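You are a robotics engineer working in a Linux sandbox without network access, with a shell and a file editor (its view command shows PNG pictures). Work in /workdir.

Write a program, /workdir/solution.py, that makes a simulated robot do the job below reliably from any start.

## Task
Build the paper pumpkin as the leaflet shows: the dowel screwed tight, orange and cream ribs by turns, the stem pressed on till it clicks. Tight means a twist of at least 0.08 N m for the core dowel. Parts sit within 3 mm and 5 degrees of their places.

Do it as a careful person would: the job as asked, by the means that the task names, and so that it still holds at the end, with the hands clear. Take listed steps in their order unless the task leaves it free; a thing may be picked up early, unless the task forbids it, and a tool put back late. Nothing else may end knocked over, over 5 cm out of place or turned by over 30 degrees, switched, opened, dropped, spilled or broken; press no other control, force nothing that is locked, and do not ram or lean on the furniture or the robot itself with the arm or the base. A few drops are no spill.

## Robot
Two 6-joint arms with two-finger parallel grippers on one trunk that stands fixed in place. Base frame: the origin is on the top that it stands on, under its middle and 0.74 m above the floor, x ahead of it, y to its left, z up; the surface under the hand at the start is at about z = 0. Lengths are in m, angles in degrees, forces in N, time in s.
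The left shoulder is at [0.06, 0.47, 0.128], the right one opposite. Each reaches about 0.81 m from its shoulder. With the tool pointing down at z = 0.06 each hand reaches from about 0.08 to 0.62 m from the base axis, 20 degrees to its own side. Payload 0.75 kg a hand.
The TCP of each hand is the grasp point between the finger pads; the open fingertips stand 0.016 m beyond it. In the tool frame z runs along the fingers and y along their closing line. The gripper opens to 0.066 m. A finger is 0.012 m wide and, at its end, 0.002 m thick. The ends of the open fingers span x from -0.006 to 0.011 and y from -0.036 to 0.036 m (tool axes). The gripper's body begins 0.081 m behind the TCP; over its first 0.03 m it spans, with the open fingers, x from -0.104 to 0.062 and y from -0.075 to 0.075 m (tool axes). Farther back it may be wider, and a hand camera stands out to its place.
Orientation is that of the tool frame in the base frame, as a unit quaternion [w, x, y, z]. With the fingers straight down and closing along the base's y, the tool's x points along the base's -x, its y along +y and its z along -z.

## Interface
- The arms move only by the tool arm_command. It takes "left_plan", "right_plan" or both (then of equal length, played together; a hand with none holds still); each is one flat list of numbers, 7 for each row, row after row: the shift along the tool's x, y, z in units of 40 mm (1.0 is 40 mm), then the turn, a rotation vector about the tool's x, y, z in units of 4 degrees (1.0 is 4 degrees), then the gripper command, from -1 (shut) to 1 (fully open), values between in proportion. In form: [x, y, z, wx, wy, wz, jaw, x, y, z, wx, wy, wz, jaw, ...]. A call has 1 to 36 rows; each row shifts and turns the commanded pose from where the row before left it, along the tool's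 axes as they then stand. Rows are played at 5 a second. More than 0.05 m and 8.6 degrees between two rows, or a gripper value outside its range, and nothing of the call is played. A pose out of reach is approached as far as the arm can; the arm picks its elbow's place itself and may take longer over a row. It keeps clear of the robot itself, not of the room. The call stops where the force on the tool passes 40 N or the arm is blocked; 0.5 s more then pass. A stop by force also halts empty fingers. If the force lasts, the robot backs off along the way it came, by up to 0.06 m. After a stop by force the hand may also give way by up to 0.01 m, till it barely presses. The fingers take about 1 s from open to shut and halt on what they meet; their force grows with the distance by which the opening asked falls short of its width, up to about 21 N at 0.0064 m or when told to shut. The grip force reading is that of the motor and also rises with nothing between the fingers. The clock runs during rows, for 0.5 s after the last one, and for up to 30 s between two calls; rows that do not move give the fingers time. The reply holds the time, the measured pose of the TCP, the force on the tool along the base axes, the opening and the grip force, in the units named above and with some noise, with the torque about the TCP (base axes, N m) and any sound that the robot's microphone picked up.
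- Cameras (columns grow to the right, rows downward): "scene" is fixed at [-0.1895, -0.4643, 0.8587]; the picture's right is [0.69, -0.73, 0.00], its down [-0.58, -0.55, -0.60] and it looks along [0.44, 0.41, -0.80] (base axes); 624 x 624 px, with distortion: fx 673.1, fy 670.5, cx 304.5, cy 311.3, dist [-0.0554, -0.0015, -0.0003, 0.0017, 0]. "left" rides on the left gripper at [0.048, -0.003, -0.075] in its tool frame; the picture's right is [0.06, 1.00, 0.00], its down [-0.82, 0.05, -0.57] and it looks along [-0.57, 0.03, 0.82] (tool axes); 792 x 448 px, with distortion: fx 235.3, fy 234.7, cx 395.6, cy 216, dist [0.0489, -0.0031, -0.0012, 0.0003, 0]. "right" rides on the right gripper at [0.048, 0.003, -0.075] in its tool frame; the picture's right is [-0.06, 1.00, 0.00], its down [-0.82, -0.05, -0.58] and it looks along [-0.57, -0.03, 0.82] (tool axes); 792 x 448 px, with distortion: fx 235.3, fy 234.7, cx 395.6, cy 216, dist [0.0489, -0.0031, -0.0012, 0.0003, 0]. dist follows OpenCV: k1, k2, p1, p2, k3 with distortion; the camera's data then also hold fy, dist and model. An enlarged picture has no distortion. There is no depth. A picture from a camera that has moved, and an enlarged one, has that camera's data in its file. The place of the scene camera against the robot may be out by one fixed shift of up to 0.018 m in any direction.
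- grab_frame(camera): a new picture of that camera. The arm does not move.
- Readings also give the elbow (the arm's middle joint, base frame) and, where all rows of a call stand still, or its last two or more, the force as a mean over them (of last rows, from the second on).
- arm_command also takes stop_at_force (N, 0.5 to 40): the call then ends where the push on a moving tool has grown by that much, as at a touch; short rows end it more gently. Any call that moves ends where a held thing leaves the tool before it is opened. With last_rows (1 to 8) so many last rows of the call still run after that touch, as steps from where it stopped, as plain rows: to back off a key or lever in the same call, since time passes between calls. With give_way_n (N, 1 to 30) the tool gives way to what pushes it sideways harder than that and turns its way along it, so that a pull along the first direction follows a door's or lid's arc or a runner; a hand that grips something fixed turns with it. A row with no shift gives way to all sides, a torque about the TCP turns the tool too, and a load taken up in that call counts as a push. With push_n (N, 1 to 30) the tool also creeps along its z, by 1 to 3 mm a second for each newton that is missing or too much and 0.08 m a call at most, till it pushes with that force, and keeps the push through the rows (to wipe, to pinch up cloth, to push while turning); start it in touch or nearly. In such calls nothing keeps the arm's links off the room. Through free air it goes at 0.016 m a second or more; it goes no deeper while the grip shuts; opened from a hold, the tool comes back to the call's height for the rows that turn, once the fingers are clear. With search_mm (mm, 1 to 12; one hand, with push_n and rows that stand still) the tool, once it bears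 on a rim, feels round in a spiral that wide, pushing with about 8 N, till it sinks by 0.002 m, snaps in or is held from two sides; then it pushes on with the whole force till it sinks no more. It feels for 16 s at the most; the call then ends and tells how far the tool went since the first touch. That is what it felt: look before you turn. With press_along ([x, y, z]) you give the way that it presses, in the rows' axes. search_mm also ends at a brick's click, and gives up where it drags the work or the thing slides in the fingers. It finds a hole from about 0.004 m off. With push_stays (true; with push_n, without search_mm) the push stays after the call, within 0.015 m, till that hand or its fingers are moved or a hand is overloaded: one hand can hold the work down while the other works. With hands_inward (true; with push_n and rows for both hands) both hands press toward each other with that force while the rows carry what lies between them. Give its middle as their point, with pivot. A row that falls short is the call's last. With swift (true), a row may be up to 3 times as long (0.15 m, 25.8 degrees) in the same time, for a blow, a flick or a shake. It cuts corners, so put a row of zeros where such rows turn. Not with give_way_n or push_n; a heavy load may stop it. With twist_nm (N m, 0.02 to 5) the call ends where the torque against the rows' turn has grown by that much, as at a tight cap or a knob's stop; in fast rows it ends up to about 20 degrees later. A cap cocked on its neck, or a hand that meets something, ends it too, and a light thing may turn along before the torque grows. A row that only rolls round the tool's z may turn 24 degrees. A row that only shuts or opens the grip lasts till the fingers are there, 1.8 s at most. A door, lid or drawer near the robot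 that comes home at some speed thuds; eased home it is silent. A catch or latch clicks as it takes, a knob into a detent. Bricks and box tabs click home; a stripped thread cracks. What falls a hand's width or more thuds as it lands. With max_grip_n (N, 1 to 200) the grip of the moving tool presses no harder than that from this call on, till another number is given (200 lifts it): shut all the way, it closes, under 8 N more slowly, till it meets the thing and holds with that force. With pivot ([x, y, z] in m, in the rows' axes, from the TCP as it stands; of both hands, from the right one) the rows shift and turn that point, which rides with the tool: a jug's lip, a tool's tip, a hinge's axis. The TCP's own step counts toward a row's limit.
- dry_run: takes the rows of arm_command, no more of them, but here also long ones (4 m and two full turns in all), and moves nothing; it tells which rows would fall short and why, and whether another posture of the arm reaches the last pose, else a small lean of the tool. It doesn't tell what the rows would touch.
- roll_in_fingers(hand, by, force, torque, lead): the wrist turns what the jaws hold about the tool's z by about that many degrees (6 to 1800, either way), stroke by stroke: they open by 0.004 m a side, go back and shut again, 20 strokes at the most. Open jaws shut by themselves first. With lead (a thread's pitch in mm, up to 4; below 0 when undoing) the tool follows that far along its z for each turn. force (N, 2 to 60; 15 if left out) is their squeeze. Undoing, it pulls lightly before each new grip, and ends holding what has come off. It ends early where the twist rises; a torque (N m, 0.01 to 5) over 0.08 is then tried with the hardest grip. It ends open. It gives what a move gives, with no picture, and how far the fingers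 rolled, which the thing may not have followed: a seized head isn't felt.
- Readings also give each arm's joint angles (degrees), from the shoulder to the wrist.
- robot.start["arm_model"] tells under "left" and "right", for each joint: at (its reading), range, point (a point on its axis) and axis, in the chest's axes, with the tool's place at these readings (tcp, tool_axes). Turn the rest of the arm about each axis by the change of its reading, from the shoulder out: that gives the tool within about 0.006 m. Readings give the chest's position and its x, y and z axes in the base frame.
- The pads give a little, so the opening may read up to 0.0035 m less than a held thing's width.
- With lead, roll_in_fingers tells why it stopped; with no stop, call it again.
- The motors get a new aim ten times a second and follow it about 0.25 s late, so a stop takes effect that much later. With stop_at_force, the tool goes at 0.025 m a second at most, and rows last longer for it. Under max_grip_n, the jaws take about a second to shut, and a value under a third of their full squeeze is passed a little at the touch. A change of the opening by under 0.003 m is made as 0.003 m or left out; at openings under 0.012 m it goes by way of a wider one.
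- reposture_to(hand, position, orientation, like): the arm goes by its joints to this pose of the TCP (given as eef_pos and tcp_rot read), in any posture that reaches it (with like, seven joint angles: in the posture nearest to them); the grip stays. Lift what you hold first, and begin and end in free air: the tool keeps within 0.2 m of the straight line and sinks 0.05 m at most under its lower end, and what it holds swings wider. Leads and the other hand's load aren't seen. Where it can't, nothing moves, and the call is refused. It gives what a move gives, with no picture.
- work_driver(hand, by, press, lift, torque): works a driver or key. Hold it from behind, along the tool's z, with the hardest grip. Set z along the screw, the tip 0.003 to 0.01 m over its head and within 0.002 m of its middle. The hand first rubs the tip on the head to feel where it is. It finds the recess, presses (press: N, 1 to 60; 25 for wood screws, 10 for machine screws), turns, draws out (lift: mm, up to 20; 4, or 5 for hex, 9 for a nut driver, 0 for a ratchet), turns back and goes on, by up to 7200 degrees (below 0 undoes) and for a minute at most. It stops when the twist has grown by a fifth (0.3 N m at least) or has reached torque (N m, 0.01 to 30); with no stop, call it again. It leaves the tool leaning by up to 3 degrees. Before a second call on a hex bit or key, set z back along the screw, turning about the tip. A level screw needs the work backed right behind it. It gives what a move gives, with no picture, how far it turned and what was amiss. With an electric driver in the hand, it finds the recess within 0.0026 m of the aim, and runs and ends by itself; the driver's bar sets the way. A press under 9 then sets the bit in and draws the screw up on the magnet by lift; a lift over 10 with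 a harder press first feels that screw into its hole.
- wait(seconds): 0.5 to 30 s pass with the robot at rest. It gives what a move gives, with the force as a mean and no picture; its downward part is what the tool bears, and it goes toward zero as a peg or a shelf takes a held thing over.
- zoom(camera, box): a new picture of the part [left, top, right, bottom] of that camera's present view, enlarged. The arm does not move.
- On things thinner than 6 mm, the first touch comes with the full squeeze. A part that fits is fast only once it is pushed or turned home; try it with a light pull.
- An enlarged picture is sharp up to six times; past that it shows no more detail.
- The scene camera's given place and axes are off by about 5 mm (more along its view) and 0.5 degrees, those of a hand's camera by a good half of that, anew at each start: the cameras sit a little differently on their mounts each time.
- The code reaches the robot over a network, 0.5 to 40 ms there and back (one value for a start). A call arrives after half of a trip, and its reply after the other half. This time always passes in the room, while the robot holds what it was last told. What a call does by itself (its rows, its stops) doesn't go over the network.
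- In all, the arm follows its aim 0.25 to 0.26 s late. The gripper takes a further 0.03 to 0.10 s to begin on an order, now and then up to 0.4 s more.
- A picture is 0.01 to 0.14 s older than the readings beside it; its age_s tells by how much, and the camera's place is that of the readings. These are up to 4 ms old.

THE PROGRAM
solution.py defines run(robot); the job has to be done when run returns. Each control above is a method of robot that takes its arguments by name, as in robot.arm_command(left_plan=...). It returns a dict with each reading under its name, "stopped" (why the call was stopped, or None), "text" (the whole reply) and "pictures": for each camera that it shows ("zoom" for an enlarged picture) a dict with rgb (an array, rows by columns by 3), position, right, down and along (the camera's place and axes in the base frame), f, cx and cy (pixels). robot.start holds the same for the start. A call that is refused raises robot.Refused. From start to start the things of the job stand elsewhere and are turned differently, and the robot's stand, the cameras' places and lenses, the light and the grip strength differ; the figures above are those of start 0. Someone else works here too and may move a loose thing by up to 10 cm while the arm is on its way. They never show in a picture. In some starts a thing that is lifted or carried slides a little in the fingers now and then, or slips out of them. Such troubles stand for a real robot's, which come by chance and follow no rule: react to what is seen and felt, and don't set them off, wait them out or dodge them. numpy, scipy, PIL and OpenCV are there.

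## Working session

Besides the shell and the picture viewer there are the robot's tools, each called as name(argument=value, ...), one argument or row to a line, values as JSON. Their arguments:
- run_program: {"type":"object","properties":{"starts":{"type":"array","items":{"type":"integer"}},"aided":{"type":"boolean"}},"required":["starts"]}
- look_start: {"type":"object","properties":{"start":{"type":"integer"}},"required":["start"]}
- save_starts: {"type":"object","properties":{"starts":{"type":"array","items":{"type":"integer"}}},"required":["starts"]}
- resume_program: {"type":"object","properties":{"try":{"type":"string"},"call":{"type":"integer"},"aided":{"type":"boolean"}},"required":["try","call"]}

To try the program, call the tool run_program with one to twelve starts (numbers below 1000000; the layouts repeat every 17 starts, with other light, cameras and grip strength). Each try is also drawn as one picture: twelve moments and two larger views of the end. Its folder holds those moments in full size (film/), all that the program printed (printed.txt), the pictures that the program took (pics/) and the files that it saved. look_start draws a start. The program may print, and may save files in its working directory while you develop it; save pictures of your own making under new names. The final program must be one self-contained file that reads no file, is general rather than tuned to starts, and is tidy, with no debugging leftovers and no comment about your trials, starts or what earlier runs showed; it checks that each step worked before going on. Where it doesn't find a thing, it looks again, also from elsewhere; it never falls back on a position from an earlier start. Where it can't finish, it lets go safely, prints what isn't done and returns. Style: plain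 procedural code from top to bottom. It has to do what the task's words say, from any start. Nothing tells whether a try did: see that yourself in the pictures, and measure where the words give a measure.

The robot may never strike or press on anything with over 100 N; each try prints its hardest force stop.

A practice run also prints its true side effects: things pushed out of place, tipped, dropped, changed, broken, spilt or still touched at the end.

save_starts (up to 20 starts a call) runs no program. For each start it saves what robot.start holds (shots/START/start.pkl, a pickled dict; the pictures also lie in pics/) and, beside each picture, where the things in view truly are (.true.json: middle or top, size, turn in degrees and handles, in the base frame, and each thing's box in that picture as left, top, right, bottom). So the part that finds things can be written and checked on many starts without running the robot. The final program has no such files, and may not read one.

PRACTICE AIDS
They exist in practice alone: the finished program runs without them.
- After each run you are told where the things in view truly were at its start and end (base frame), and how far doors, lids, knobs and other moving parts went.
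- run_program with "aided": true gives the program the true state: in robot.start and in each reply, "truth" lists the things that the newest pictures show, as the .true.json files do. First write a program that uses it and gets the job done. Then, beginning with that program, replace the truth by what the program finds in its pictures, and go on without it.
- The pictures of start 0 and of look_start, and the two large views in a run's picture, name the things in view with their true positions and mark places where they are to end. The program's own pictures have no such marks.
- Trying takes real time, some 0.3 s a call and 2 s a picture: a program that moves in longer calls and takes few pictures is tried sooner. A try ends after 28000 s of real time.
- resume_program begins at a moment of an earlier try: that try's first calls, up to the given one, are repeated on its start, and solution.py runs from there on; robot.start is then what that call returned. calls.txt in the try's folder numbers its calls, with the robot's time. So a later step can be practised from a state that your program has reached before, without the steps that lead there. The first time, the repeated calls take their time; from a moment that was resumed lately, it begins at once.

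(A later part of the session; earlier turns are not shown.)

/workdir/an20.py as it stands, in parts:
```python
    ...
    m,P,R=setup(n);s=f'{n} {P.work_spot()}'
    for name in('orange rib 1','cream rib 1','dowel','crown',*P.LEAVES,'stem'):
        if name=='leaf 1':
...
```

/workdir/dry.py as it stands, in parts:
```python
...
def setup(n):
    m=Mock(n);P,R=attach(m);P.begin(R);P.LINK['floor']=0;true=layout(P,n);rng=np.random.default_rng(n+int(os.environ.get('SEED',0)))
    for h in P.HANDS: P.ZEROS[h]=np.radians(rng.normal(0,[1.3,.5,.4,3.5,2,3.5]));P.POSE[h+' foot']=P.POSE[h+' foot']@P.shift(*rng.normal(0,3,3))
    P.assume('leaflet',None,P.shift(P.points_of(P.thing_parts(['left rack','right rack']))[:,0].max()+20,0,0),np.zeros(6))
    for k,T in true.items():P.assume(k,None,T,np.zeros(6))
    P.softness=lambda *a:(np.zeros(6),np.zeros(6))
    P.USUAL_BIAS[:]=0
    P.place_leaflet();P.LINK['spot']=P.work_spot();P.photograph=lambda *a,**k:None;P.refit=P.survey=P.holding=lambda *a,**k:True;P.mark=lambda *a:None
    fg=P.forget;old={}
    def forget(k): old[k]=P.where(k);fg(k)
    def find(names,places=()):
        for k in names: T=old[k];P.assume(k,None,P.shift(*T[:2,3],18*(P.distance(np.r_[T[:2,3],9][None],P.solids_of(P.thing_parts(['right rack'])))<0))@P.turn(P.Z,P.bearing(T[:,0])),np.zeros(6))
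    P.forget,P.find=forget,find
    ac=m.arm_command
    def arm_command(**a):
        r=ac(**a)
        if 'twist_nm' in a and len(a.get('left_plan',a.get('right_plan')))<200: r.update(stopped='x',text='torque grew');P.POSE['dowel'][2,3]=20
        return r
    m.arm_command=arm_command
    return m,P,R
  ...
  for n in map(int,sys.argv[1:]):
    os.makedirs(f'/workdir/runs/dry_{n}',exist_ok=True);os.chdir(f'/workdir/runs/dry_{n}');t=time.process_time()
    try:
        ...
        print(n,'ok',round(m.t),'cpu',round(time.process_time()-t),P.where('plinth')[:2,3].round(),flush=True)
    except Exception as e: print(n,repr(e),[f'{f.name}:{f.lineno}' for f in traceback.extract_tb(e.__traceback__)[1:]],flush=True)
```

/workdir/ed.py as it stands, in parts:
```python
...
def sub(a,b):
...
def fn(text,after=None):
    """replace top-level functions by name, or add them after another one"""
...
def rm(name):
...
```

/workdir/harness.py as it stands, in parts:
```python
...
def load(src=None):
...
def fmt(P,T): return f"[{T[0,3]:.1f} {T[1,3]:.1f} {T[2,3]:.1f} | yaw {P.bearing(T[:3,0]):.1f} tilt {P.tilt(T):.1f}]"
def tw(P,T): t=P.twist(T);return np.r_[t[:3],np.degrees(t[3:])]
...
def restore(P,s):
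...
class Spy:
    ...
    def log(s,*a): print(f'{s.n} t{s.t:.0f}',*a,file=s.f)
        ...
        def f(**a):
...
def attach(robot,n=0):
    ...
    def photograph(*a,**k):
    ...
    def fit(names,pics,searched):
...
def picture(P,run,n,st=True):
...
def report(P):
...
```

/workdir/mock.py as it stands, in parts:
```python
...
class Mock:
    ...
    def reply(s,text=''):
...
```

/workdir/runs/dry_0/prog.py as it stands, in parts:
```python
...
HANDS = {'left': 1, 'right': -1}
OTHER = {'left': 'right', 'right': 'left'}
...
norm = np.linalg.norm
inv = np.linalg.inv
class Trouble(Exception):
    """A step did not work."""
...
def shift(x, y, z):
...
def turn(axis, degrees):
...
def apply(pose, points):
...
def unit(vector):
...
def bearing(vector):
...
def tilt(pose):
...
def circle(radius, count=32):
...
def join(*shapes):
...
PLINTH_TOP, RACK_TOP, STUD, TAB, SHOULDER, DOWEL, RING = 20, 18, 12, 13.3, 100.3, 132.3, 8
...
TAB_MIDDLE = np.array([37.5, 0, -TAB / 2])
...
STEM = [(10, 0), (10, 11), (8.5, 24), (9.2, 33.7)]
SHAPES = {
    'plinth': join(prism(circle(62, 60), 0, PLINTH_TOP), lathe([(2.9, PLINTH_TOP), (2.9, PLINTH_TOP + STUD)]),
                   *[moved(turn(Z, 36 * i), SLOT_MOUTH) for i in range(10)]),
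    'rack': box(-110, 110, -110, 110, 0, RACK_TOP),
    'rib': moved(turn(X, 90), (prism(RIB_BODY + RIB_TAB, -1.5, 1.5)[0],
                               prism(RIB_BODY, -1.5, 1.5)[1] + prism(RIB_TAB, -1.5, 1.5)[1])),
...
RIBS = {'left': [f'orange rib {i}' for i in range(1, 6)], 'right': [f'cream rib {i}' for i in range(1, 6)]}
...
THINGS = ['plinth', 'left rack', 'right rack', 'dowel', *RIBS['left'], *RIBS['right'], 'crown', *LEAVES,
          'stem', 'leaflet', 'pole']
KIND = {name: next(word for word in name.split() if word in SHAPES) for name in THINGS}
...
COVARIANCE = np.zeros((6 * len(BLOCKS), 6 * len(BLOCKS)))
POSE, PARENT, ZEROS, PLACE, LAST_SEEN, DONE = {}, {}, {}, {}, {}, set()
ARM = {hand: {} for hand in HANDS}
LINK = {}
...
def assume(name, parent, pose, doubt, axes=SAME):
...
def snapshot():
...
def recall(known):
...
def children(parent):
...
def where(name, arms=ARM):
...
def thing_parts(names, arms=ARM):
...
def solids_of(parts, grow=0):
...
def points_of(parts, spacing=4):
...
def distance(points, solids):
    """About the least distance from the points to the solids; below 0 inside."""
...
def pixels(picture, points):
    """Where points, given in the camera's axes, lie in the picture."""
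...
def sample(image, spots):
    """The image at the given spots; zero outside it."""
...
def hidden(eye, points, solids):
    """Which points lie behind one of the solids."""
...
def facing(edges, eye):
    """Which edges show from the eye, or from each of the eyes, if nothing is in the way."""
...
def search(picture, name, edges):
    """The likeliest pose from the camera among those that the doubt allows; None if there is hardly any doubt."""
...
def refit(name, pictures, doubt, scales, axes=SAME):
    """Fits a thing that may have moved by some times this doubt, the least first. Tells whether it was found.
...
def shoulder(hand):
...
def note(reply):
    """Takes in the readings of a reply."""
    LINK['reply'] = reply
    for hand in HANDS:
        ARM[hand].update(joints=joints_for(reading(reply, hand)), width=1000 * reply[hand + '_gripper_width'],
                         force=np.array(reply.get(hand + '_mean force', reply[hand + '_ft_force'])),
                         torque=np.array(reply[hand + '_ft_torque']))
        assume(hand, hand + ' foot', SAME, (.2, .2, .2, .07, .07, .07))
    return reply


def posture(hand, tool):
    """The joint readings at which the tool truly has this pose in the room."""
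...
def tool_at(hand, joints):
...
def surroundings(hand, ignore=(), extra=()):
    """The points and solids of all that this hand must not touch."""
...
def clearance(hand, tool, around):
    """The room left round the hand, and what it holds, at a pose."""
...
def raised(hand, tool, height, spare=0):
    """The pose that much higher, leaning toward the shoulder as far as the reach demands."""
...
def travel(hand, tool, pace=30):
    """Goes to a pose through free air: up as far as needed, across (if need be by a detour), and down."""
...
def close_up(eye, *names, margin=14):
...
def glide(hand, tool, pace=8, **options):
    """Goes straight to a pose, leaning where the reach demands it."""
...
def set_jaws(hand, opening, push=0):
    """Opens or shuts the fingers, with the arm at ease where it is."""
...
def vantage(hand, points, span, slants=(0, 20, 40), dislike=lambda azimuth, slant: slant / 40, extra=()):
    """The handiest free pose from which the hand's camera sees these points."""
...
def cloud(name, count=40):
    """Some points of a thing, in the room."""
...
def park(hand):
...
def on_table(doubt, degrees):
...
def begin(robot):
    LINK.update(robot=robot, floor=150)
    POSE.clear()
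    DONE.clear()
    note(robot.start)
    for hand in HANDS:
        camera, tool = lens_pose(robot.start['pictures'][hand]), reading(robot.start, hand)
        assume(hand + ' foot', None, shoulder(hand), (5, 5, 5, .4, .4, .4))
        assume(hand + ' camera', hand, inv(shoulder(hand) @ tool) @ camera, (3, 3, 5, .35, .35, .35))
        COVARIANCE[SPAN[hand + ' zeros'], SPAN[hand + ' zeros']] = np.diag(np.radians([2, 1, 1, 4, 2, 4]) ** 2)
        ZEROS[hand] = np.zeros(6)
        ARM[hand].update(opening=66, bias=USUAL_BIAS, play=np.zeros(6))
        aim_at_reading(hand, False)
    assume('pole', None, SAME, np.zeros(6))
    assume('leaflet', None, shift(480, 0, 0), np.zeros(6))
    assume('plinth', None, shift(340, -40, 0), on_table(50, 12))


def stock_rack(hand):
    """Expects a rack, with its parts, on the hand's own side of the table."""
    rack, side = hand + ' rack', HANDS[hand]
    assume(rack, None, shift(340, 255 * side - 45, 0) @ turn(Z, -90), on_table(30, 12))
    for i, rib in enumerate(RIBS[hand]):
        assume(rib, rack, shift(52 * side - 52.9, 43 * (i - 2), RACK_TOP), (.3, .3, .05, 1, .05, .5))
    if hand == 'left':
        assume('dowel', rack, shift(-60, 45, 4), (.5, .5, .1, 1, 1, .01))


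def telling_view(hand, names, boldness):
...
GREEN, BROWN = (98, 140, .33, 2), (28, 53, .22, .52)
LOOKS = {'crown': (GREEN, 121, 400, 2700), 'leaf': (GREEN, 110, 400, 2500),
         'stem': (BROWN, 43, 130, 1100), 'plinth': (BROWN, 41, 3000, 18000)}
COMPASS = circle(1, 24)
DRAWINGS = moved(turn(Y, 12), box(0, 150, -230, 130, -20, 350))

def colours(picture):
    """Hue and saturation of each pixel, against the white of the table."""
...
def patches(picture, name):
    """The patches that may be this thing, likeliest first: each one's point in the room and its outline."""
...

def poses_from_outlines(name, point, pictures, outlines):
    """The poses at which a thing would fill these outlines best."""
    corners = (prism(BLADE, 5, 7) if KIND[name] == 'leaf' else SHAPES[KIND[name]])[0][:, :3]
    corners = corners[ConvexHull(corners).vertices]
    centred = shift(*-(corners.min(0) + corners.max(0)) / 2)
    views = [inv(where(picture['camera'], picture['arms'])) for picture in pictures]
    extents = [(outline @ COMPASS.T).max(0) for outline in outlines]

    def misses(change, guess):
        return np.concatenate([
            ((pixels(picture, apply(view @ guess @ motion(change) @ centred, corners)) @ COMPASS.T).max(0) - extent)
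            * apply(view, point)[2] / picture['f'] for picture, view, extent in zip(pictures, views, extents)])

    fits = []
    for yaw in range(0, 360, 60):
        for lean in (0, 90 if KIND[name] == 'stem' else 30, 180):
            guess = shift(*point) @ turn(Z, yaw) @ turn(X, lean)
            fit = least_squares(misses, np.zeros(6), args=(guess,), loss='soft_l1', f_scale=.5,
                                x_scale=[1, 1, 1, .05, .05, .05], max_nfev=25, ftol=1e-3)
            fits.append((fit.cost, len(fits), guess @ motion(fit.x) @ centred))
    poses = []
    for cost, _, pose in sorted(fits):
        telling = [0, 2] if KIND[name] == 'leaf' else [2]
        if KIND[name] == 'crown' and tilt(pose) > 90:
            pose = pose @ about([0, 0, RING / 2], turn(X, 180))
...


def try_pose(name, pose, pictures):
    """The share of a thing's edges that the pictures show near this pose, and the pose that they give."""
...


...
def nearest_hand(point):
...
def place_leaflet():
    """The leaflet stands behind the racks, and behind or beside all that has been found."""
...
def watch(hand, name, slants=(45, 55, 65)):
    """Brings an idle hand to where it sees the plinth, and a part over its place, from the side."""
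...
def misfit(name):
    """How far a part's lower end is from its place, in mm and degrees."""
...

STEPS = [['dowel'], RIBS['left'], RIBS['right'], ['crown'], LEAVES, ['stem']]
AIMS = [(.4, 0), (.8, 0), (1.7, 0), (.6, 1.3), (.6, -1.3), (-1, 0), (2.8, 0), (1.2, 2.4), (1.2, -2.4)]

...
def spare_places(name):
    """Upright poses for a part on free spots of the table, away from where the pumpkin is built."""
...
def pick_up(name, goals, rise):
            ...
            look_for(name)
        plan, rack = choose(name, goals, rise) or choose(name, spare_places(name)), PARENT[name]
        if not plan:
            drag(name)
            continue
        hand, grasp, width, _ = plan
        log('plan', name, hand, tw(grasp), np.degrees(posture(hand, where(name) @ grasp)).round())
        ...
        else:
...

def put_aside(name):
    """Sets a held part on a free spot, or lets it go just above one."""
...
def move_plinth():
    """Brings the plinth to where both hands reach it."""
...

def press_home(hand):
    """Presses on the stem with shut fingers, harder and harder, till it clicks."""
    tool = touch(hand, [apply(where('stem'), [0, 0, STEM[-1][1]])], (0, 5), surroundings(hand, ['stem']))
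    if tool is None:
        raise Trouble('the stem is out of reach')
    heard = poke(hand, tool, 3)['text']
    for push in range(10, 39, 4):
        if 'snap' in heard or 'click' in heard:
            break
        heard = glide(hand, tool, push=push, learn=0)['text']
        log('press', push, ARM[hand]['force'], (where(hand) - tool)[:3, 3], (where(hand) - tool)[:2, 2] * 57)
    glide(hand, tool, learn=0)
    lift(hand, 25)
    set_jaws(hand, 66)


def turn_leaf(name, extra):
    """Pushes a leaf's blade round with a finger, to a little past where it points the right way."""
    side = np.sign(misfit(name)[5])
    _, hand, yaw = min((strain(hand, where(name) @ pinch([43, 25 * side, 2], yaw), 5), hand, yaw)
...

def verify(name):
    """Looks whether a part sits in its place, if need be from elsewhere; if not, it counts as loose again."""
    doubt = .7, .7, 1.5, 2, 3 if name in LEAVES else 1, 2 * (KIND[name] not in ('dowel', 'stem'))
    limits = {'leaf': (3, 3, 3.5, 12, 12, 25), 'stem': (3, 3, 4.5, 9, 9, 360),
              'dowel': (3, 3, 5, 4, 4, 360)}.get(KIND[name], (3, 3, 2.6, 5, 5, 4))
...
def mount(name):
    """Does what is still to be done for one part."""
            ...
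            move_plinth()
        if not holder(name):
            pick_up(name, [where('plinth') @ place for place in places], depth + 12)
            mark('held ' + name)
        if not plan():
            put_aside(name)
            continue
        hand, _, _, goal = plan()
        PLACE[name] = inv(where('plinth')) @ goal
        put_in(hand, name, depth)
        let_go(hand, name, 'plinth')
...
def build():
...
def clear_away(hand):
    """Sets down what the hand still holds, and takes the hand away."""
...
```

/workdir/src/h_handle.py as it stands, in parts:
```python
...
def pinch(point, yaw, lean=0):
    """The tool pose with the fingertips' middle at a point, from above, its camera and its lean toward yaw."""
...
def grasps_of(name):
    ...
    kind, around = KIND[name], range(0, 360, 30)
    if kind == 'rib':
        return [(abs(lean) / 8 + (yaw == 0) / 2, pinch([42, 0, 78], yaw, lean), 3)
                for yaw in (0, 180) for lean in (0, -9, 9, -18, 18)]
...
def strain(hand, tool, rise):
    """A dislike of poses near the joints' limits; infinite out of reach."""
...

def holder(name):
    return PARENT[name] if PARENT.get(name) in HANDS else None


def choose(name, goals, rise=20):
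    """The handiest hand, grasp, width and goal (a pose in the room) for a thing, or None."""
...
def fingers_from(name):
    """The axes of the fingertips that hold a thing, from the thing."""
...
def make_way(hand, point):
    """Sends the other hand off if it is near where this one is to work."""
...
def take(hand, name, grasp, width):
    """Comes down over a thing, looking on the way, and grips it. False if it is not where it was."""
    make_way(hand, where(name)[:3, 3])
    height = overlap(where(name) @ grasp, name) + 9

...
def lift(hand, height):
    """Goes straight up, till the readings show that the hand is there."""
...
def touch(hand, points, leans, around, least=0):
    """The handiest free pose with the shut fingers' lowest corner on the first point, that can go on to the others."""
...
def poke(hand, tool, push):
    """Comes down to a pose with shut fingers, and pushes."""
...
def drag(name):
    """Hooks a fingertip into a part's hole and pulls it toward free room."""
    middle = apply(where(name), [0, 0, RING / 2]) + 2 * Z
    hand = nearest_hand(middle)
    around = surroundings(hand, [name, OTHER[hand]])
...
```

```bash
cd /workdir; ls runs/045_start108; ls runs/045_start108/pics | wc -l; grep -n -i -E "stop|snap|click" runs/045_start108/calls.txt | cut -c1-200 | head -30; sed -n '690,700p' runs/045_start108/calls.txt | cut -c1-200; for s in 17 18 20 21 24 26 27 32 36 39 46; do echo -n "$s: "; grep -E " press | snap|RESULT stem" runs/043_start$s/log.txt | sed -E 's/^[0-9]+ t[0-9]+ //; s/TEXT.*(heard[^/]*).*/SNAP/; s/press ([0-9]+) \[[^]]* ([-0-9.]+) *\].*/\1:\2/; s/RESULT stem True \[ *[-0-9.]+ +[-0-9.]+ +([-0-9.]+).*/z\1/' | tr '\n' ' '; echo; done
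```

```text
calls.txt
film
film.png
pics
printed.txt
solution.py
646
690 1067.8 s reposture_to
691 1071.2 s arm_command
692 1071.2 s zoom
693 1073.1 s zoom
694 1073.2 s zoom
695 1073.8 s zoom
696 1073.8 s zoom
697 1082.1 s arm_command
698 1082.8 s arm_command
699 1084.2 s arm_command
700 1085.3 s arm_command
17: z1.24 10:10.3 SNAP 14:17.8 z0.08 
18: z1.2 10:11. 14:13.4 SNAP 18:20.1 z0.04 
20: z1.27 10:8. SNAP 14:15. z0.05 
21: z1.42 10:13.3 14:14.7 SNAP 18:16.8 z0.1 
24: z1.26 10:7.2 14:11.2 SNAP 18:11.7 z0.08 
26: z1.14 10:10.9 14:15.1 SNAP 18:12.7 z-0.03 
27: z1.18 10:10.9 14:13.1 SNAP 18:12.6 z0.05 
32: z1.36 10:12.6 SNAP 14:19.1 z0.1 
36: z1.32 10:5.1 14:14.5 SNAP 18:11.6 z0.13 
39: z1.28 10:9.5 14:10. SNAP 18:14.3 z0.19 
46: z1.23 10:5.8 SNAP 14:21.6 z0.08 
```

```bash
cd /workdir && awk '$1>640 {printf "%s:%s:%s ", $1,$2,substr($4,1,1)}' runs/045_start108/calls.txt; ls runs/045_start108/pics | tail -4
```

```text
641:993.8:z 642:993.9:z 643:995.3:a 644:996.9:a 645:996.9:z 646:997.0:z 647:997.9:z 648:998.0:z 649:1007.0:a 650:1007.0:z 651:1008.5:a 652:1008.6:z 653:1010.4:a 654:1011.7:a 655:1013.5:a 656:1019.8:a 657:1019.8:z 658:1019.8:z 659:1023.0:z 660:1023.0:z 661:1025.7:a 662:1025.7:z 663:1025.8:z 664:1029.6:z 665:1029.7:z 666:1031.5:a 667:1033.0:a 668:1034.0:a 669:1034.0:z 670:1034.0:z 671:1037.9:z 672:1037.9:z 673:1039.5:a 674:1041.5:a 675:1041.5:z 676:1041.6:z 677:1042.6:z 678:1042.7:z 679:1050.6:a 680:1051.8:a 681:1053.0:a 682:1053.9:a 683:1054.9:a 684:1055.8:a 685:1056.8:a 686:1057.8:a 687:1059.8:a 688:1060.5:r 689:1067.0:a 690:1067.8:r 691:1071.2:a 692:1071.2:z 693:1073.1:z 694:1073.2:z 695:1073.8:z 696:1073.8:z 697:1082.1:a 698:1082.8:a 699:1084.2:a 700:1085.3:a 701:1086.3:a 702:1087.3:a 703:1088.2:a 704:1089.2:a 705:1090.2:a 706:1091.1:a 707:1092.1:a 708:1093.0:a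 709:1094.2:a 710:1095.9:a 711:1097.7:a 712:1097.7:z 713:1097.7:z 714:1098.2:z 715:1098.3:z 716:1099.7:a 717:1099.7:z 718:1100.2:z 719:1100.2:z 720:1100.7:z 721:1100.7:z 722:1102.4:a 723:1103.8:a 724:1105.0:a 725:1105.9:a 726:1106.9:a 727:1107.8:a 728:1108.8:a 729:1109.7:a 730:1110.8:a 731:1112.0:a 732:1113.9:a 733:1114.7:r 734:1115.9:a 735:1115.9:z 736:1116.5:z 737:1116.5:z 738:1117.1:z 739:1117.1:z 740:1118.7:a 741:1120.0:a 742:1121.2:a 743:1122.2:a 744:1123.1:a 745:1124.0:a 746:1125.0:a 747:1125.9:a 748:1126.9:a 749:1127.8:a 750:1128.8:a 751:1129.8:a 752:1131.5:a 753:1133.3:a 754:1133.3:z 755:1133.3:z 756:1133.9:z 757:1134.0:z 758:1136.2:a 759:1137.4:a 760:1137.4:z 761:1137.9:z 762:1138.0:z 763:1138.6:z 764:1138.7:z 765:1140.2:a 766:1141.6:a 767:1142.8:a 768:1143.8:a 769:1144.7:a 770:1145.7:a 771:1146.6:a 772:1147.6:a 773:1148.5:a 774:1149.5:a 775:1150.4:a 776:1152.6:a 777:1153.3:r 778:1154.5:a 779:1154.6:z 780:1155.0:z 781:1155.1:z 782:1155.5:z 783:1155.6:z 784:1157.1:a 785:1158.5:a 786:1159.6:a 787:1160.6:a 788:1161.5:a 789:1162.5:a 790:1163.4:a 791:1164.4:a 792:1165.3:a 793:1166.3:a 794:1167.2:a 795:1168.0:r 796:1169.5:a 797:1171.4:a 798:1172.2:r 799:1178.8:a 838_zoom.json
838_zoom.png
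839_zoom.json
839_zoom.png
```

View /workdir/runs/045_start108/film.png

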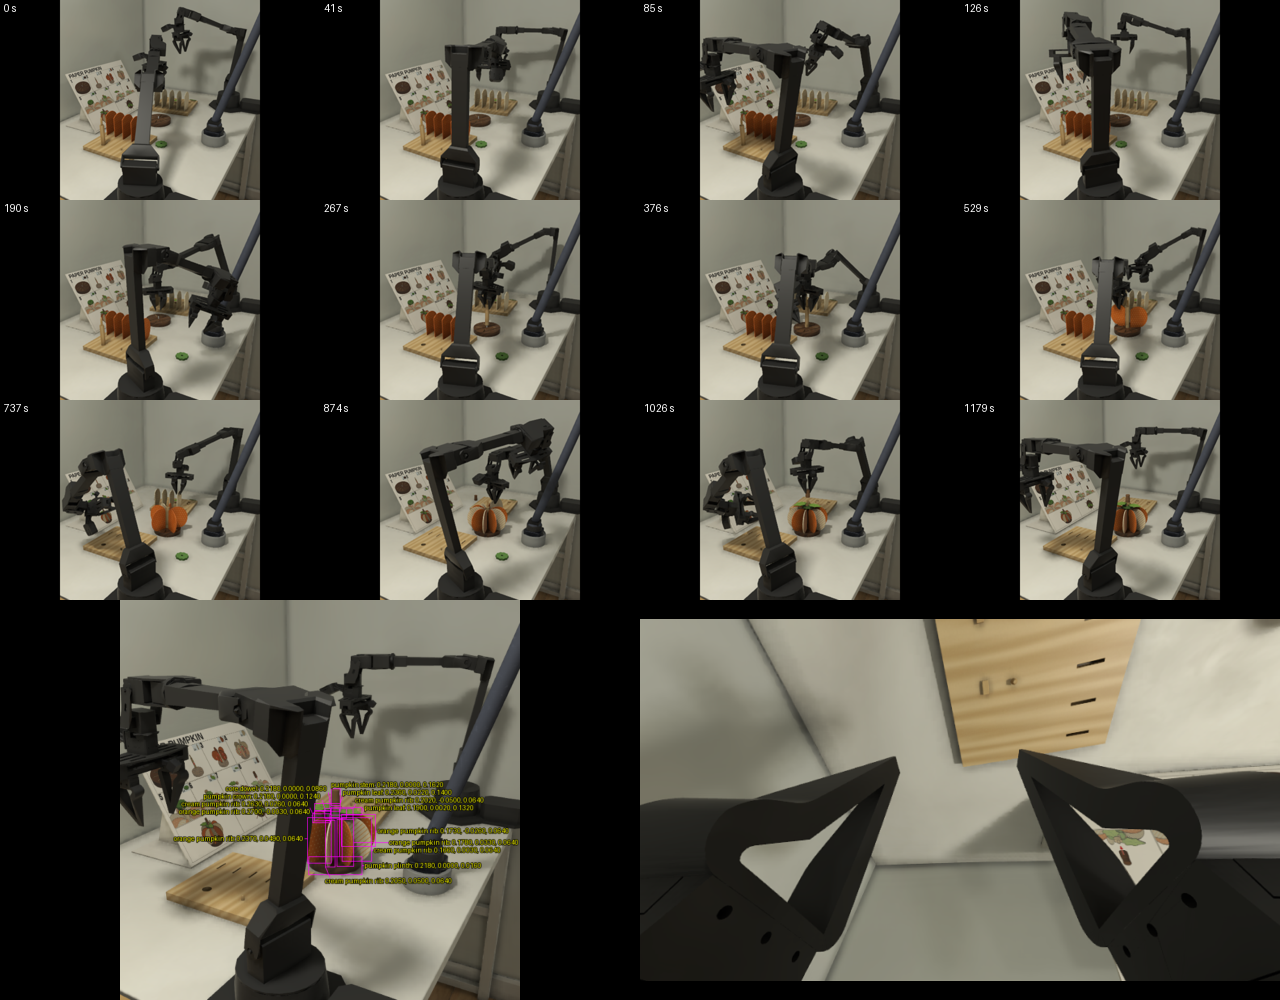

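```bash
cd /workdir && grep -h -o "heard[^/]*" runs/04[0-4]*/log.txt | sed -E 's/[0-9.]+/N/g' | sort | uniq -c; cat > ins.py <<'EOF'
# insertion statistics: believed offset at hover and at contact vs success
import glob,re,sys,numpy as np
for d in sorted(glob.glob('/workdir/runs/'+sys.argv[1])):
    rows=[];name=''
    for l in open(d+'/log.txt'):
        if (m:=re.search(r'plan (.*?) (left|right)',l)): name=m[1]+' '+m[2][0];rows=[]
        if (m:=re.match(r'(\d+) t\d+ in \[(.*?)\] \[(.*?)\] (\S+)',l)):
            b=[float(x) for x in m[3].split()];rows.append(f'({b[0]:.1f},{b[1]:.1f},{b[2]:.0f}|{float(m[4]):.0f})')
        if (m:=re.match(r'(\d+) t\d+ seat \[(.*?)\] \[(.*?)\]',l)) and len(rows)>=int(sys.argv[2]):
            print(d.split('_')[-1],m[1],name,' '.join(rows),'seat',[round(float(x),1) for x in (m[2]+' '+m[3]).split()])
EOF
python3 ins.py '043*' 5
```

```text
     20 heard: snap
      2 heard: snap 
start17 169 dowel l (1.3,-0.5,9|11) (0.8,0.2,9|13) (-1.4,-0.8,10|6) (-0.8,0.7,9|13) (1.8,-0.2,9|9) (-1.5,1.9,9|12) (0.5,0.8,4|-0) seat [-0.1, -0.2, 0.3, 0.1, 0.0, -0.1]
start24 136 dowel l (1.2,-0.1,9|15) (1.5,1.7,9|13) (1.3,1.9,9|14) (3.7,-0.3,9|10) (-0.9,-0.3,2|2) seat [0.1, 0.0, 0.4, -0.1, 0.2, -0.4]
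start24 466 cream rib 4 r (-1.1,-0.6,14|14) (-1.6,-1.0,14|15) (-0.6,-0.1,14|16) (-1.2,0.4,14|12) (1.0,-0.8,9|0) seat [0.8, -1.1, 0.5, -0.0, -0.1, 0.2]
start27 249 orange rib 2 l (-1.9,1.4,13|15) (0.6,1.3,13|14) (1.1,1.1,14|13) (1.4,3.1,14|12) (-0.4,0.1,14|11) (-0.2,0.5,9|-0) seat [1.1, 0.5, 1.0, 0.1, -1.3, -0.1]
start27 396 cream rib 2 r (1.3,-1.1,13|9) (-1.0,-0.3,14|1) (-0.7,-0.5,14|7) (-1.2,0.9,14|2) (0.8,0.0,13|13) (-0.3,-2.5,13|5) (1.3,-2.3,12|9) (1.6,-0.2,11|-1) seat [0.2, -1.0, 0.5, 0.1, 0.3, 0.2]
start46 478 cream rib 5 r (1.9,-1.0,12|12) (-0.7,-0.0,13|1) (3.6,-0.2,11|13) (-1.7,-0.1,13|2) (2.4,-0.6,12|11) (-1.4,-2.3,13|9) (0.1,0.4,7|3) seat [1.1, -1.3, 0.3, -0.1, -0.8, -0.2]
```

```bash
cd /workdir && cat > an40.py <<'EOF'
from harness import *
import re
from scipy.optimize import minimize
P=load();D=[]
for d in sorted(sum([glob.glob('/workdir/runs/'+a) for a in sys.argv[1:]],[])):
    ks=sorted(int(f.split('/p')[-1][:-4]) for f in glob.glob(d+'/k/p*.pkl'));last=None
    for l in open(d+'/log.txt'):
        if (m:=re.search(r'plan (.*?) (left|right)',l)): name,hand=m[1],m[2]
        if (m:=re.match(r'(\d+) t\d+ in \[(.*?)\] \[(.*?)\] (\S+)',l)):
            h=np.array(m[2].split(),float);b=np.array(m[3].split(),float)
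            if m[2]!=last:
                s=pickle.load(open(f"{d}/k/p{max(k for k in ks if k<=int(m[1]))}.pkl",'rb'))[2];restore(P,s)
                T=P.where('plinth')@P.PLACE[name];a=P.bearing(P.shoulder(hand)[:3,3]-T[:3,3])-P.bearing(T[:,0])
                c=P.bearing(P.inv(P.POSE[name])[:,0])
                D.append(dict(kind=P.KIND[name],h=h,b=b,a=np.radians(a),c=np.radians(c),ok=0,run=d[-9:],hand=hand))
            last=m[2]
        if (m:=re.match(r'(\d+) t\d+ seat \[(.*?)\]',l)): D[-1]['ok']=1;D[-1]['seat']=np.array(m[2].split(),float)
for kind in(['rib'],['dowel'],['crown','leaf','stem']):
    E=[e for e in D if e['kind'] in kind];y=np.array([e['ok'] for e in E])
    for key in 'hb':
        p=np.array([e[key][:2] for e in E]);u=np.array([[np.cos(e['a']),np.sin(e['a'])] for e in E]);c=np.array([[np.cos(e['c']),np.sin(e['c'])] for e in E])
        def nll(t):
            q=p-t[:2]-t[2]*u-t[6]*c;r=np.hypot(q[:,0]/t[3],q[:,1]/t[4]);z=(1-r)*t[5]
            return np.logaddexp(0,-z*(2*y-1)).sum()+.1*(t[[0,1,2,6]]**2).sum()+(kind!=['rib'])*20*((t[:2]**2).sum()+(t[3]-t[4])**2)
        r=minimize(nll,[0,0,0,2,2,3,0]);print(kind,key,len(E),y.mean().round(2),'centre',r.x[:2],'inward',r.x[2].round(2),'toolx',r.x[6].round(2),'radii',r.x[3:5],'k',r.x[5].round(1),'nll',round(r.fun,1),'| mean',p.mean(0),'mean inward',(p*u).sum(1).mean().round(2),'sd in/lat',(p*u).sum(1).std().round(2),np.cross(u,p).std().round(2))
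    S=[e for e in E if e['ok']];print('   seat mean',np.mean([e['seat'] for e in S],0),'sd',np.std([e['seat'] for e in S],0))
EOF
python3 an40.py '042*' '043*' 2>&1 | grep -v -i warn
```

```text
  r=minimize(nll,[0,0,0,2,2,3,0]);print(kind,key,len(E),y.mean().round(2),'centre',r.x[:2],'inward',r.x[2].round(2),'toolx',r.x[6].round(2),'radii',r.x[3:5],'k',r.x[5].round(1),'nll',round(r.fun,1),'| mean',p.mean(0),'mean inward',(p*u).sum(1).mean().round(2),'sd in/lat',(p*u).sum(1).std().round(2),np.cross(u,p).std().round(2))
  r=minimize(nll,[0,0,0,2,2,3,0]);print(kind,key,len(E),y.mean().round(2),'centre',r.x[:2],'inward',r.x[2].round(2),'toolx',r.x[6].round(2),'radii',r.x[3:5],'k',r.x[5].round(1),'nll',round(r.fun,1),'| mean',p.mean(0),'mean inward',(p*u).sum(1).mean().round(2),'sd in/lat',(p*u).sum(1).std().round(2),np.cross(u,p).std().round(2))
['rib'] h 265 0.72 centre [0.11 0.39] inward 0.02 toolx 0.1 radii [2.01 2.51] k 2.7 nll 140.9 | mean [-0.05 -0.08] mean inward 0.85 sd in/lat 0.85 0.83
['rib'] b 265 0.72 centre [ 0.44 -0.11] inward 0.59 toolx 0.33 radii [1.5 1.5] k 4.9 nll 77.8 | mean [-0.08  0.05] mean inward 0.06 sd in/lat 0.98 0.69
   seat mean [0.23 0.01 0.35] sd [0.77 0.72 0.45]
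['dowel'] h 33 0.58 centre [0.01 0.  ] inward 0.07 toolx -0.26 radii [1.53 1.6 ] k 3.4 nll 16.9 | mean [-0.08 -0.62] mean inward 0.57 sd in/lat 0.85 1.02
['dowel'] b 33 0.58 centre [-0.  0.] inward 0.14 toolx -0.29 radii [1.12 1.13] k 384203.6 nll 0.0 | mean [0.47 0.12] mean inward -0.38 sd in/lat 1.16 1.14
   seat mean [-0.02  0.07  0.35] sd [0.09 0.13 0.1 ]
['crown', 'leaf', 'stem'] h 80 0.91 centre [-0.07  0.01] inward 0.56 toolx -0.19 radii [1.83 1.83] k 6.8 nll 16.2 | mean [-0.02 -0.02] mean inward 0.79 sd in/lat 0.77 0.61
['crown', 'leaf', 'stem'] b 80 0.91 centre [0.08 0.  ] inward 0.09 toolx 0.08 radii [1.56 1.52] k 15.5 nll 4.2 | mean [-0.04  0.15] mean inward 0.5 sd in/lat 0.59 0.54
   seat mean [ 0.05  0.07 -0.22] sd [0.28 0.35 0.76]
```

```bash
cd /workdir && cat > an41.py <<'EOF'
from harness import *
P=load()
class Rb: pass
for d in sorted(glob.glob('/workdir/runs/043*')+glob.glob('/workdir/runs/042*')):
    run=d.split('/')[-1];ms=sorted(int(f.split('/m')[-1][:-4]) for f in glob.glob(d+'/k/m*.pkl'))
    s,start=pickle.load(open(f'{d}/k/m{ms[0]}.pkl','rb'));R=Rb();R.start=start;P.LINK['robot']=R
    ks=sorted(k for k in(int(f.split('/p')[-1][:-4]) for f in glob.glob(d+'/k/p*.pkl')) if k<ms[0]);acc={}
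    for k in ks[2::2]:
        p=picture(P,run,k);restore(P,s);h,sa=P.colours(p);cam=P.where(p['camera'],p['arms']);sol=P.solids_of(P.thing_parts(P.THINGS[:-2]),-.5)
        g=np.array([(x,y,z) for x in range(22,80,6) for z in range(15,85,6) for y in(-1.6,1.6)])
        pts={'orange':np.vstack([P.apply(P.where(n),g) for n in P.RIBS['left']]),'cream':np.vstack([P.apply(P.where(n),g) for n in P.RIBS['right']]),
         'rack':np.vstack([P.apply(P.where(n+' rack'),[(x,y,18.2) for x in range(-100,101,12) for y in range(-100,101,12)]) for n in P.HANDS]),
         'dowel':P.apply(P.where('dowel'),[(0,0,z) for z in range(25,90,2)])+9.2*P.unit((cam[:3,3]-P.where('dowel')[:3,3])*[1,1,0]),
         'table':np.array([(x,y,0.) for x in range(120,420,15) for y in range(-170,90,15)])}
        for n,q in pts.items():
            q=q[~P.hidden(cam[:3,3],q,sol)]
            if not len(q):continue
            u=P.pixels(p,P.apply(P.inv(cam),q));u=u[P.sample(p['free'],u)>.9]
            if len(u): acc.setdefault(n,[]).append(np.c_[P.sample(np.float32(h),u),P.sample(np.float32(sa),u)])
    print(run[4:],' '.join(f"{n} h{'/'.join(f'{x:.0f}' for x in np.percentile(np.vstack(a)[:,0],[10,50,90]))} s{'/'.join(f'{100*x:.0f}' for x in np.percentile(np.vstack(a)[:,1],[10,50,90]))}" for n,a in sorted(acc.items())))
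EOF
python3 an41.py | head -14
```

```text
start11 cream h60/63/67 s19/24/30 dowel h58/60/62 s41/58/64 orange h40/46/51 s58/86/109 rack h55/62/65 s21/30/37 table h-159/-109/125 s1/1/5
start13 cream h61/63/68 s20/25/31 dowel h58/59/61 s41/54/58 orange h42/47/52 s53/87/110 rack h56/63/66 s22/31/39 table h-139/77/124 s0/1/4
start15 cream h59/62/66 s16/24/29 dowel h57/58/60 s44/49/52 orange h41/47/50 s62/91/110 rack h56/62/66 s22/30/38 table h-154/16/101 s1/1/2
start16 cream h57/60/65 s16/22/27 dowel h47/58/63 s39/50/60 orange h38/43/49 s46/76/98 rack h51/60/64 s18/27/36 table h-120/-88/99 s0/2/3
start29 cream h58/61/64 s19/22/28 dowel h57/59/61 s42/52/57 orange h39/45/51 s68/88/105 rack h55/61/64 s25/31/38 table h-109/10/83 s0/1/5
start31 cream h59/63/67 s19/23/27 dowel h59/61/62 s36/42/45 orange h41/46/51 s53/81/103 rack h54/62/66 s25/32/40 table h-133/39/148 s0/1/3
start6 cream h60/63/67 s16/25/30 dowel h47/60/61 s40/49/56 orange h38/45/51 s46/75/101 rack h51/61/65 s20/28/37 table h-125/-9/98 s1/2/3
start8 cream h59/61/65 s17/24/30 dowel h57/59/63 s41/48/51 orange h38/44/49 s57/81/100 rack h51/60/64 s21/29/37 table h-132/37/74 s1/1/4
start17 cream h59/62/67 s16/23/30 dowel h57/60/64 s39/53/58 orange h41/47/51 s56/91/111 rack h54/61/66 s20/28/37 table h-162/26/122 s1/1/4
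start18 cream h60/62/65 s19/25/29 dowel h50/59/61 s30/48/61 orange h40/45/49 s53/77/102 rack h54/61/65 s22/30/37 table h-150/-32/83 s0/1/4
start20 cream h59/63/67 s17/23/28 dowel h44/58/60 s40/46/52 orange h38/44/49 s47/80/101 rack h52/60/65 s20/29/36 table h-159/-19/119 s0/1/2
start21 cream h58/62/65 s17/22/29 dowel h47/59/60 s36/55/64 orange h38/46/50 s44/83/106 rack h51/60/63 s20/28/36 table h-120/24/99 s0/1/4
start24 cream h59/62/66 s17/25/31 dowel h59/60/63 s37/50/58 orange h41/47/52 s68/95/117 rack h56/61/64 s22/30/38 table h-136/-68/71 s0/1/2
start26 cream h59/62/65 s21/26/31 dowel h57/59/61 s37/51/60 orange h41/45/51 s60/81/108 rack h54/60/63 s23/31/38 table h-89/67/97 s1/1/5
```

```bash
cd /workdir && cp -r src src_old6 && cat > e53.py <<'EOF'
from ed import *
# --- stem: listen all the time, and stop by force
sub('''    LINK['reply'] = reply
''','''    LINK.update(reply=reply, clicked=LINK['clicked'] or 'snap' in reply['text'] or 'click' in reply['text'])
''')
sub("LINK.update(robot=robot, floor=150)","LINK.update(robot=robot, floor=150, clicked=False)")
fn('''
def press_home(hand):
    """Presses on the stem with shut fingers, harder and harder, till it clicks."""
    tool = touch(hand, [apply(where('stem'), [0, 0, STEM[-1][1]])], (0, 5), surroundings(hand, ['stem']))
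    if tool is None:
        raise Trouble('the stem is out of reach')
    poke(hand, tool, 3)
    for push in range(10, 39, 4):
        if LINK['clicked'] or ARM[hand]['force'][2] > 29:
            break
        glide(hand, tool, push=push, learn=0)
        log('press', push, ARM[hand]['force'], (where(hand) - tool)[:3, 3], (where(hand) - tool)[:2, 2] * 57)
    glide(hand, tool, learn=0)
    lift(hand, 25)
    set_jaws(hand, 66)
    verify('stem')
    if misfit('stem')[2] > (1.5 if LINK['clicked'] else .5):
        raise Trouble('the stem has not clicked home')
''')
sub('''        verify(name)
        if misfit(name)[2] > .9:
            raise Trouble('the stem has not clicked home')
''','')
sub("        PLACE[name] = inv(where('plinth')) @ goal\n","        PLACE[name], LINK['clicked'] = inv(where('plinth')) @ goal, False\n")
sub("AIMS = [(.4, 0), (.8, 0), (1.7, 0), (.6, 1.3), (.6, -1.3), (-1, 0), (2.8, 0), (1.2, 2.4), (1.2, -2.4)]",
"AIMS = [(.4, 0), (.7, 0), (0, 0), (1.4, 0), (.5, 1), (.5, -1), (-.7, 0), (.5, 0), (2.4, 0), (1, 2), (1, -2), (.5, 0)]")
# --- lost ribs and dowel
fn('''
def look_round(hand, point, radius):
    """Pictures of a place from three sides."""
    pictures, sights, rim = [], [], np.c_[circle(radius, 8), np.zeros(8)]

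    def dislike(azimuth, slant):
        sight = (turn(Z, azimuth) @ turn(Y, slant))[:3, 2]
        return sum(3 * np.exp(-(norm(sight - other) / .55) ** 2) for other in sights)

    for _ in range(3):
        travel(hand, vantage(hand, point + .42 * rim + 12 * Z, 163 + radius, (20, 35), dislike), 40)
        pictures.append(photograph(hand, point + np.vstack([rim, 52 * Z]), 2))
        sights.append(unit(where(hand + ' camera')[:3, 3] - point))
    return pictures


def examine(hand, name, point):
    """Looks closely at a patch, and takes it for the thing if the shape fits."""
    pictures, outlines = [], []
    for picture in look_round(hand, point, 52):
        near = [(norm(middle - point), outline) for middle, outline in patches(picture, name)]
        gap, outline = min(near, key=lambda pair: pair[0], default=(99, None))
        if gap < 40:
            pictures.append(picture)
            outlines.append(outline)
    if len(pictures) > 1:
        share, pose = best_pose(name, poses_from_outlines(name, point, pictures, outlines), pictures)
        if share > .68:
            assume(name, None, pose, (.4, .4, .4, 1, 1, .01 if KIND[name] == 'stem' else 1))
''','try_pose')
rm('try_pose')
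fn('''
def best_pose(name, poses, pictures, scale=1):
    """Fits a thing to the pictures near each of these poses. Gives the best share of edges found, and its pose."""
    fits, spin = [], {'crown': 10, 'stem': .01, 'dowel': .01}.get(KIND[name], 3)
    for pose in poses:
        before = snapshot()
        assume(name, None, pose, np.multiply((1.5, 1.5, 1.5, 4, 4, spin), scale))
        fits.append((fit([name], pictures, pictures), POSE.pop(name)))
        recall(before)
    return max(fits, key=lambda pair: pair[0])
''','poses_from_outlines')
fn('''
def look_down(spot, slants):
    """A picture of the table round a spot, by the nearer hand."""
    hand, patch = nearest_hand(spot), np.c_[circle(170, 8) + spot, np.full(8, 25)]
    if where(OTHER[hand])[1, 3] * HANDS[hand] > -250:
        park(OTHER[hand])
    ARM[hand]['opening'] = 0 if children(hand) else 66
    travel(hand, vantage(hand, patch, 370, slants), 40)
    return photograph(hand, patch)


def find(names, places=()):
    """Searches the table for small parts by their colour, first at the given places."""
    for attempt, spot in enumerate([*places, *TABLE, *TABLE]):
        picture = look_down(spot, (0, 20) if attempt < len(places) + len(TABLE) else (35,))
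        for name in names:
            for point, _ in patches(picture, name)[:3]:
                if name not in POSE and point[1] * HANDS[picture['eye']] > -120:
                    examine(picture['eye'], name, point)
        if all(name in POSE for name in names):
            return place_leaflet()
    raise Trouble('not to be found: ' + ', '.join(name for name in names if name not in POSE))


def lying_poses(name, picture, spot):
    """The poses near a spot, on the table or on a rack, at which the picture looks most like a fallen part."""
    poses, middle = [], SHAPES[KIND[name]][0][:, :3].mean(0)
    for side, level in product((90, -90), (0, RACK_TOP)):
        axes = shift(*middle) @ turn(X, side)
        assume(name, None, shift(*spot, level + (9 if name == 'dowel' else 2)) @ inv(axes), on_table(80, 100), axes)
        edges = SHAPES[KIND[name]][0]
        edges = edges[facing(edges, apply(axes, 400 * Z))]
        poses.append(where(picture['camera'], picture['arms']) @ search(picture, name, edges))
        del POSE[name]
    return poses


def hunt(name, places):
    """Searches for a rib or the dowel by its outline: standing where it was or was to go, or fallen."""
    for attempt, spot in enumerate([*places, *places, *sorted(TABLE, key=lambda spot: norm(places[0] - spot))]):
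        picture = look_down(spot, (30,) if attempt == 1 else (0, 20))
        standing = [where(parent) @ pose for parent, pose in (HOME[name], ('plinth', PLACE.get(name, shift(0, 0, 23))))]
        share, pose = best_pose(name, standing + lying_poses(name, picture, spot), [picture], 2)
        log('hunt', name, share, fmt(pose))
        if share > .5:
            middle = apply(pose, SHAPES[KIND[name]][0][:, :3].mean(0))
            share, pose = best_pose(name, [pose, pose], look_round(picture['eye'], middle, 85), 3)
            log('hunt close', name, share, fmt(pose))
            if share > .68:
                return assume(name, None, pose, np.full(6, .4))
    raise Trouble(f'the {name} is not to be found')


def look_for(name):
    if KIND[name] in LOOKS:
        find([name], [LAST_SEEN[name][:2]])
    else:
        hunt(name, [LAST_SEEN[name][:2]])
''','place_leaflet')
sub('''COMPASS = circle(1, 24)
''','''TABLE = [(230, 60), (250, 330), (260, -380), (440, -390), (200, -150), (420, -90), (430, 350), (420, 100), (520, -300)]
COMPASS = circle(1, 24)
''')
sub('''LOOKS = {'crown': (GREEN, 121, 400, 2700), 'leaf': (GREEN, 110, 400, 2500),
         'stem': (BROWN, 43, 130, 1100), 'plinth': (BROWN, 41, 3000, 18000)}''',"LOOKS = {'crown': (GREEN, 121, 400, 2700), 'leaf': (GREEN, 110, 400, 2500), 'stem': (BROWN, 43, 130, 1100)}")
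sub("POSE, PARENT, ZEROS, PLACE, LAST_SEEN, DONE = {}, {}, {}, {}, {}, set()","POSE, PARENT, ZEROS, HOME, PLACE, LAST_SEEN, DONE = {}, {}, {}, {}, {}, {}, set()")
sub('''        assume('dowel', rack, shift(-60, 45, 4), (.5, .5, .1, 1, 1, .01))
''','''        assume('dowel', rack, shift(-60, 45, 4), (.5, .5, .1, 1, 1, .01))
    HOME.update({name: (rack, POSE[name]) for name in children(rack)})
''')
fn('''
def holder(name):
    return PARENT[name] if name in POSE and PARENT[name] in HANDS else None
''')
sub('''    if kind == 'rib':
        return [(abs(lean) / 8''','''    if kind == 'rib' and tilt(where(name)) > 50:
        tab = shift(TAB_MIDDLE[0], 0, -9) @ turn(X, -90 * np.sign(where(name)[2, 1]))
        return [(abs(lean) / 3, tab @ pinch([0, 0, abs(lean) / 10 - 2], yaw, lean), 29)
                for yaw in (90, -90) for lean in (0, -8, 8, -16, 16)]
    if kind == 'rib':
        return [(abs(lean) / 8''')
sub('''    make_way(hand, where(name)[:3, 3])
    height''','''    if not holder(name):
        make_way(hand, where(name)[:3, 3])
    height''')
sub('''        plan, rack = choose(name, goals, rise) or choose(name, spare_places(name)), PARENT[name]
        if not plan:
            drag(name)
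            continue
''','''        plan = choose(name, goals, rise) or choose(name, MEETINGS if KIND[name] == 'rib' else spare_places(name))
        rack = PARENT[name]
        if not plan:
            drag(name)
            continue
''')
sub("STEPS = [","MEETINGS = [shift(230, 0, 230) @ turn(X, lean) @ turn(Z, yaw) @ shift(*-TAB_MIDDLE) for lean in (45, -45) for yaw in (0, 180)]\nSTEPS = [")
fn('''
def hand_over(name):
    """Passes a fallen rib, which is held by its tab, to the other hand."""
    giver, taker, plan = holder(name), OTHER[holder(name)], choose(name, MEETINGS)
    if not plan or ARM[giver]['grip'] < 10:
        raise Trouble(f'no grip suits the {name}')
    park(taker)
    travel(giver, plan[3] @ plan[1], 15)
    travel(taker, vantage(taker, cloud(name), 260, (15, 25, 65)))
    grasp = min([pinch([42, 0, 78], yaw) for yaw in (0, 180)], key=lambda grasp: strain(taker, where(name) @ grasp, 20))
    seen = refit(name, [close_up(eye, name) for eye in HANDS], (1, 1, 1, 4, 4, 2), (1, 3), fingers_from(name))
    log('offered', seen, tw(POSE[name] @ plan[1]))
    if not seen or not take(taker, name, grasp, 3):
        attach(name, giver)
        raise Trouble(f'the {name} cannot be handed over')
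    set_jaws(giver, 50)
    glide(giver, where(giver) @ shift(0, 0, -50), learn=0)
''','put_aside')
sub('''        if not plan():
            put_aside(name)
''','''        if not plan():
            (hand_over if KIND[name] == 'rib' else put_aside)(name)
''')
sub('''    """Hooks a fingertip into a part's hole and pulls it toward free room."""
    middle = apply(where(name), [0, 0, RING / 2]) + 2 * Z
''','''    """Hooks a fingertip into a part's hole, or presses it on the part, and pulls it toward free room."""
    point, height = {'rib': ([50, 0, 45], 1.5), 'dowel': ([0, 0, 55], 9), 'stem': ([0, 0, 17], 9)}.get(
        KIND[name], ([0, 0, RING / 2], 2))
    middle = apply(where(name), point) + height * Z
''')
EOF
python3 e53.py && grep -n "^def look_for" src/*.py && cat > sol_mix.py <<'EOF'
import sys;sys.path.insert(0,'/workdir')
from harness import *
def run(robot):
    P,R=attach(robot);n=int(os.getcwd().split('start')[-1]);rng=np.random.default_rng(n)
    if n>=900000:   # practice only: drop parts on purpose to try the recovery
        P.STEPS[:]=[[[['cream rib 1'],['orange rib 1']],[['orange rib 1'],['cream rib 1']],[['dowel'],['cream rib 1']]][n%3][k] for k in(0,1)];P.straighten_leaves=lambda:None
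        put,dropped,groups=P.put_in,set(),list(P.STEPS);build=P.build
        def put_in(hand,name,depth):
            if name in dropped: return put(hand,name,depth)
            dropped.add(name);P.watch(P.OTHER[hand],name);f=rng.uniform(0,.8);a=P.where(hand);b=P.where('plinth')@P.PLACE[name]@P.shift(0,0,40)@P.inv(P.POSE[name])
            T=P.tool_at(hand,P.posture(hand,a)*(1-f)+P.posture(hand,b)*f)
            for h in range(0,200,10):
                if P.clearance(hand,P.raised(hand,T,h),P.surroundings(hand))>10:break
            P.travel(hand,P.raised(hand,T,h));R.log('DROP',name,round(f,2),h);P.set_jaws(hand,P.ARM[hand]['grip']+8);P.set_jaws(hand,0);raise P.Trouble('dropped')
        def b():
            for g in groups:
                P.STEPS[:]=[g]
                try: build()
                except P.Trouble as e:
                    R.log('FAILED',g,e)
                    for h in P.HANDS:P.clear_away(h)
        hunt=P.hunt;cnt={}
        def h2(name,places):
            cnt[name]=cnt.get(name,0)+1
            if cnt[name]>3 or R.t>900: raise P.Trouble('enough')
            try: return hunt(name,places)
            except P.Trouble: cnt[name]=9;raise
        P.put_in,P.build,P.hunt=put_in,b,h2
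    try: P.run(R)
    except Exception: R.log(traceback.format_exc())
    report(P)
EOF
cat > dry2.py <<'EOF'
from dry import *
for n in map(int,sys.argv[1:]):
    os.makedirs(f'/workdir/runs/dry_{n}',exist_ok=True);os.chdir(f'/workdir/runs/dry_{n}');rng=np.random.default_rng(n)
    for name in('orange rib 1','cream rib 1','dowel'):
      try:
        m,P,R=setup(n)
        for h in P.HANDS:P.park(h)
        P.move_plinth()
        P.forget(name);sol=P.solids_of(P.thing_parts(P.THINGS))
        while 1:
            T=P.shift(rng.uniform(120,400),rng.uniform(-200,150),9 if name=='dowel' else 1.5)@P.turn(P.Z,rng.uniform(0,360))@P.turn(P.X,rng.choice([90,-90]))@P.shift(-50*(name!='dowel'),0,-50)
            if P.distance(P.points_of([(T,P.SHAPES[P.KIND[name]])]),sol)>0:break
        P.assume(name,None,T,np.zeros(6));old={};fg=P.forget
        def forget(k): old[k]=P.where(k);fg(k)
        P.forget=forget;P.hunt=lambda k,pl:P.assume(k,None,old[k],np.zeros(6));t=m.t
        P.mount(name);print(n,name,'ok',round(m.t-t),len(old))
      except Exception as e: print(n,name,repr(e),[f'{f.name}:{f.lineno}' for f in traceback.extract_tb(e.__traceback__)[1:]],fmt(P,T),flush=True)
EOF
(timeout 500 python3 dry2.py 1 2 3 4 & timeout 500 python3 dry2.py 5 6 7 9; wait)
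```

```text
src/i_job.py:112:def look_for(name):
1 orange rib 1 ok 48 0
1 cream rib 1 ok 41 0
1 dowel ok 96 0
2 orange rib 1 ok 44 0
2 cream rib 1 ok 40 0
2 dowel ok 84 0
3 orange rib 1 ok 41 0
3 cream rib 1 ok 40 0
3 dowel ok 85 0
4 orange rib 1 ok 39 0
4 cream rib 1 ok 40 0
4 dowel ok 93 0
5 orange rib 1 ok 45 0
5 cream rib 1 ok 42 0
5 dowel ok 85 0
6 orange rib 1 ok 50 0
6 cream rib 1 ok 45 0
6 dowel ok 87 0
7 orange rib 1 ok 39 0
7 cream rib 1 ok 61 1
7 dowel ok 87 0
9 orange rib 1 ok 39 0
9 cream rib 1 ok 47 0
9 dowel Trouble('the dowel is out of reach') ['mount:1768', 'pick_up:1500', 'drag:1360'] [252.9 68.6 9.0 | yaw 100.7 tilt 90.0]
```

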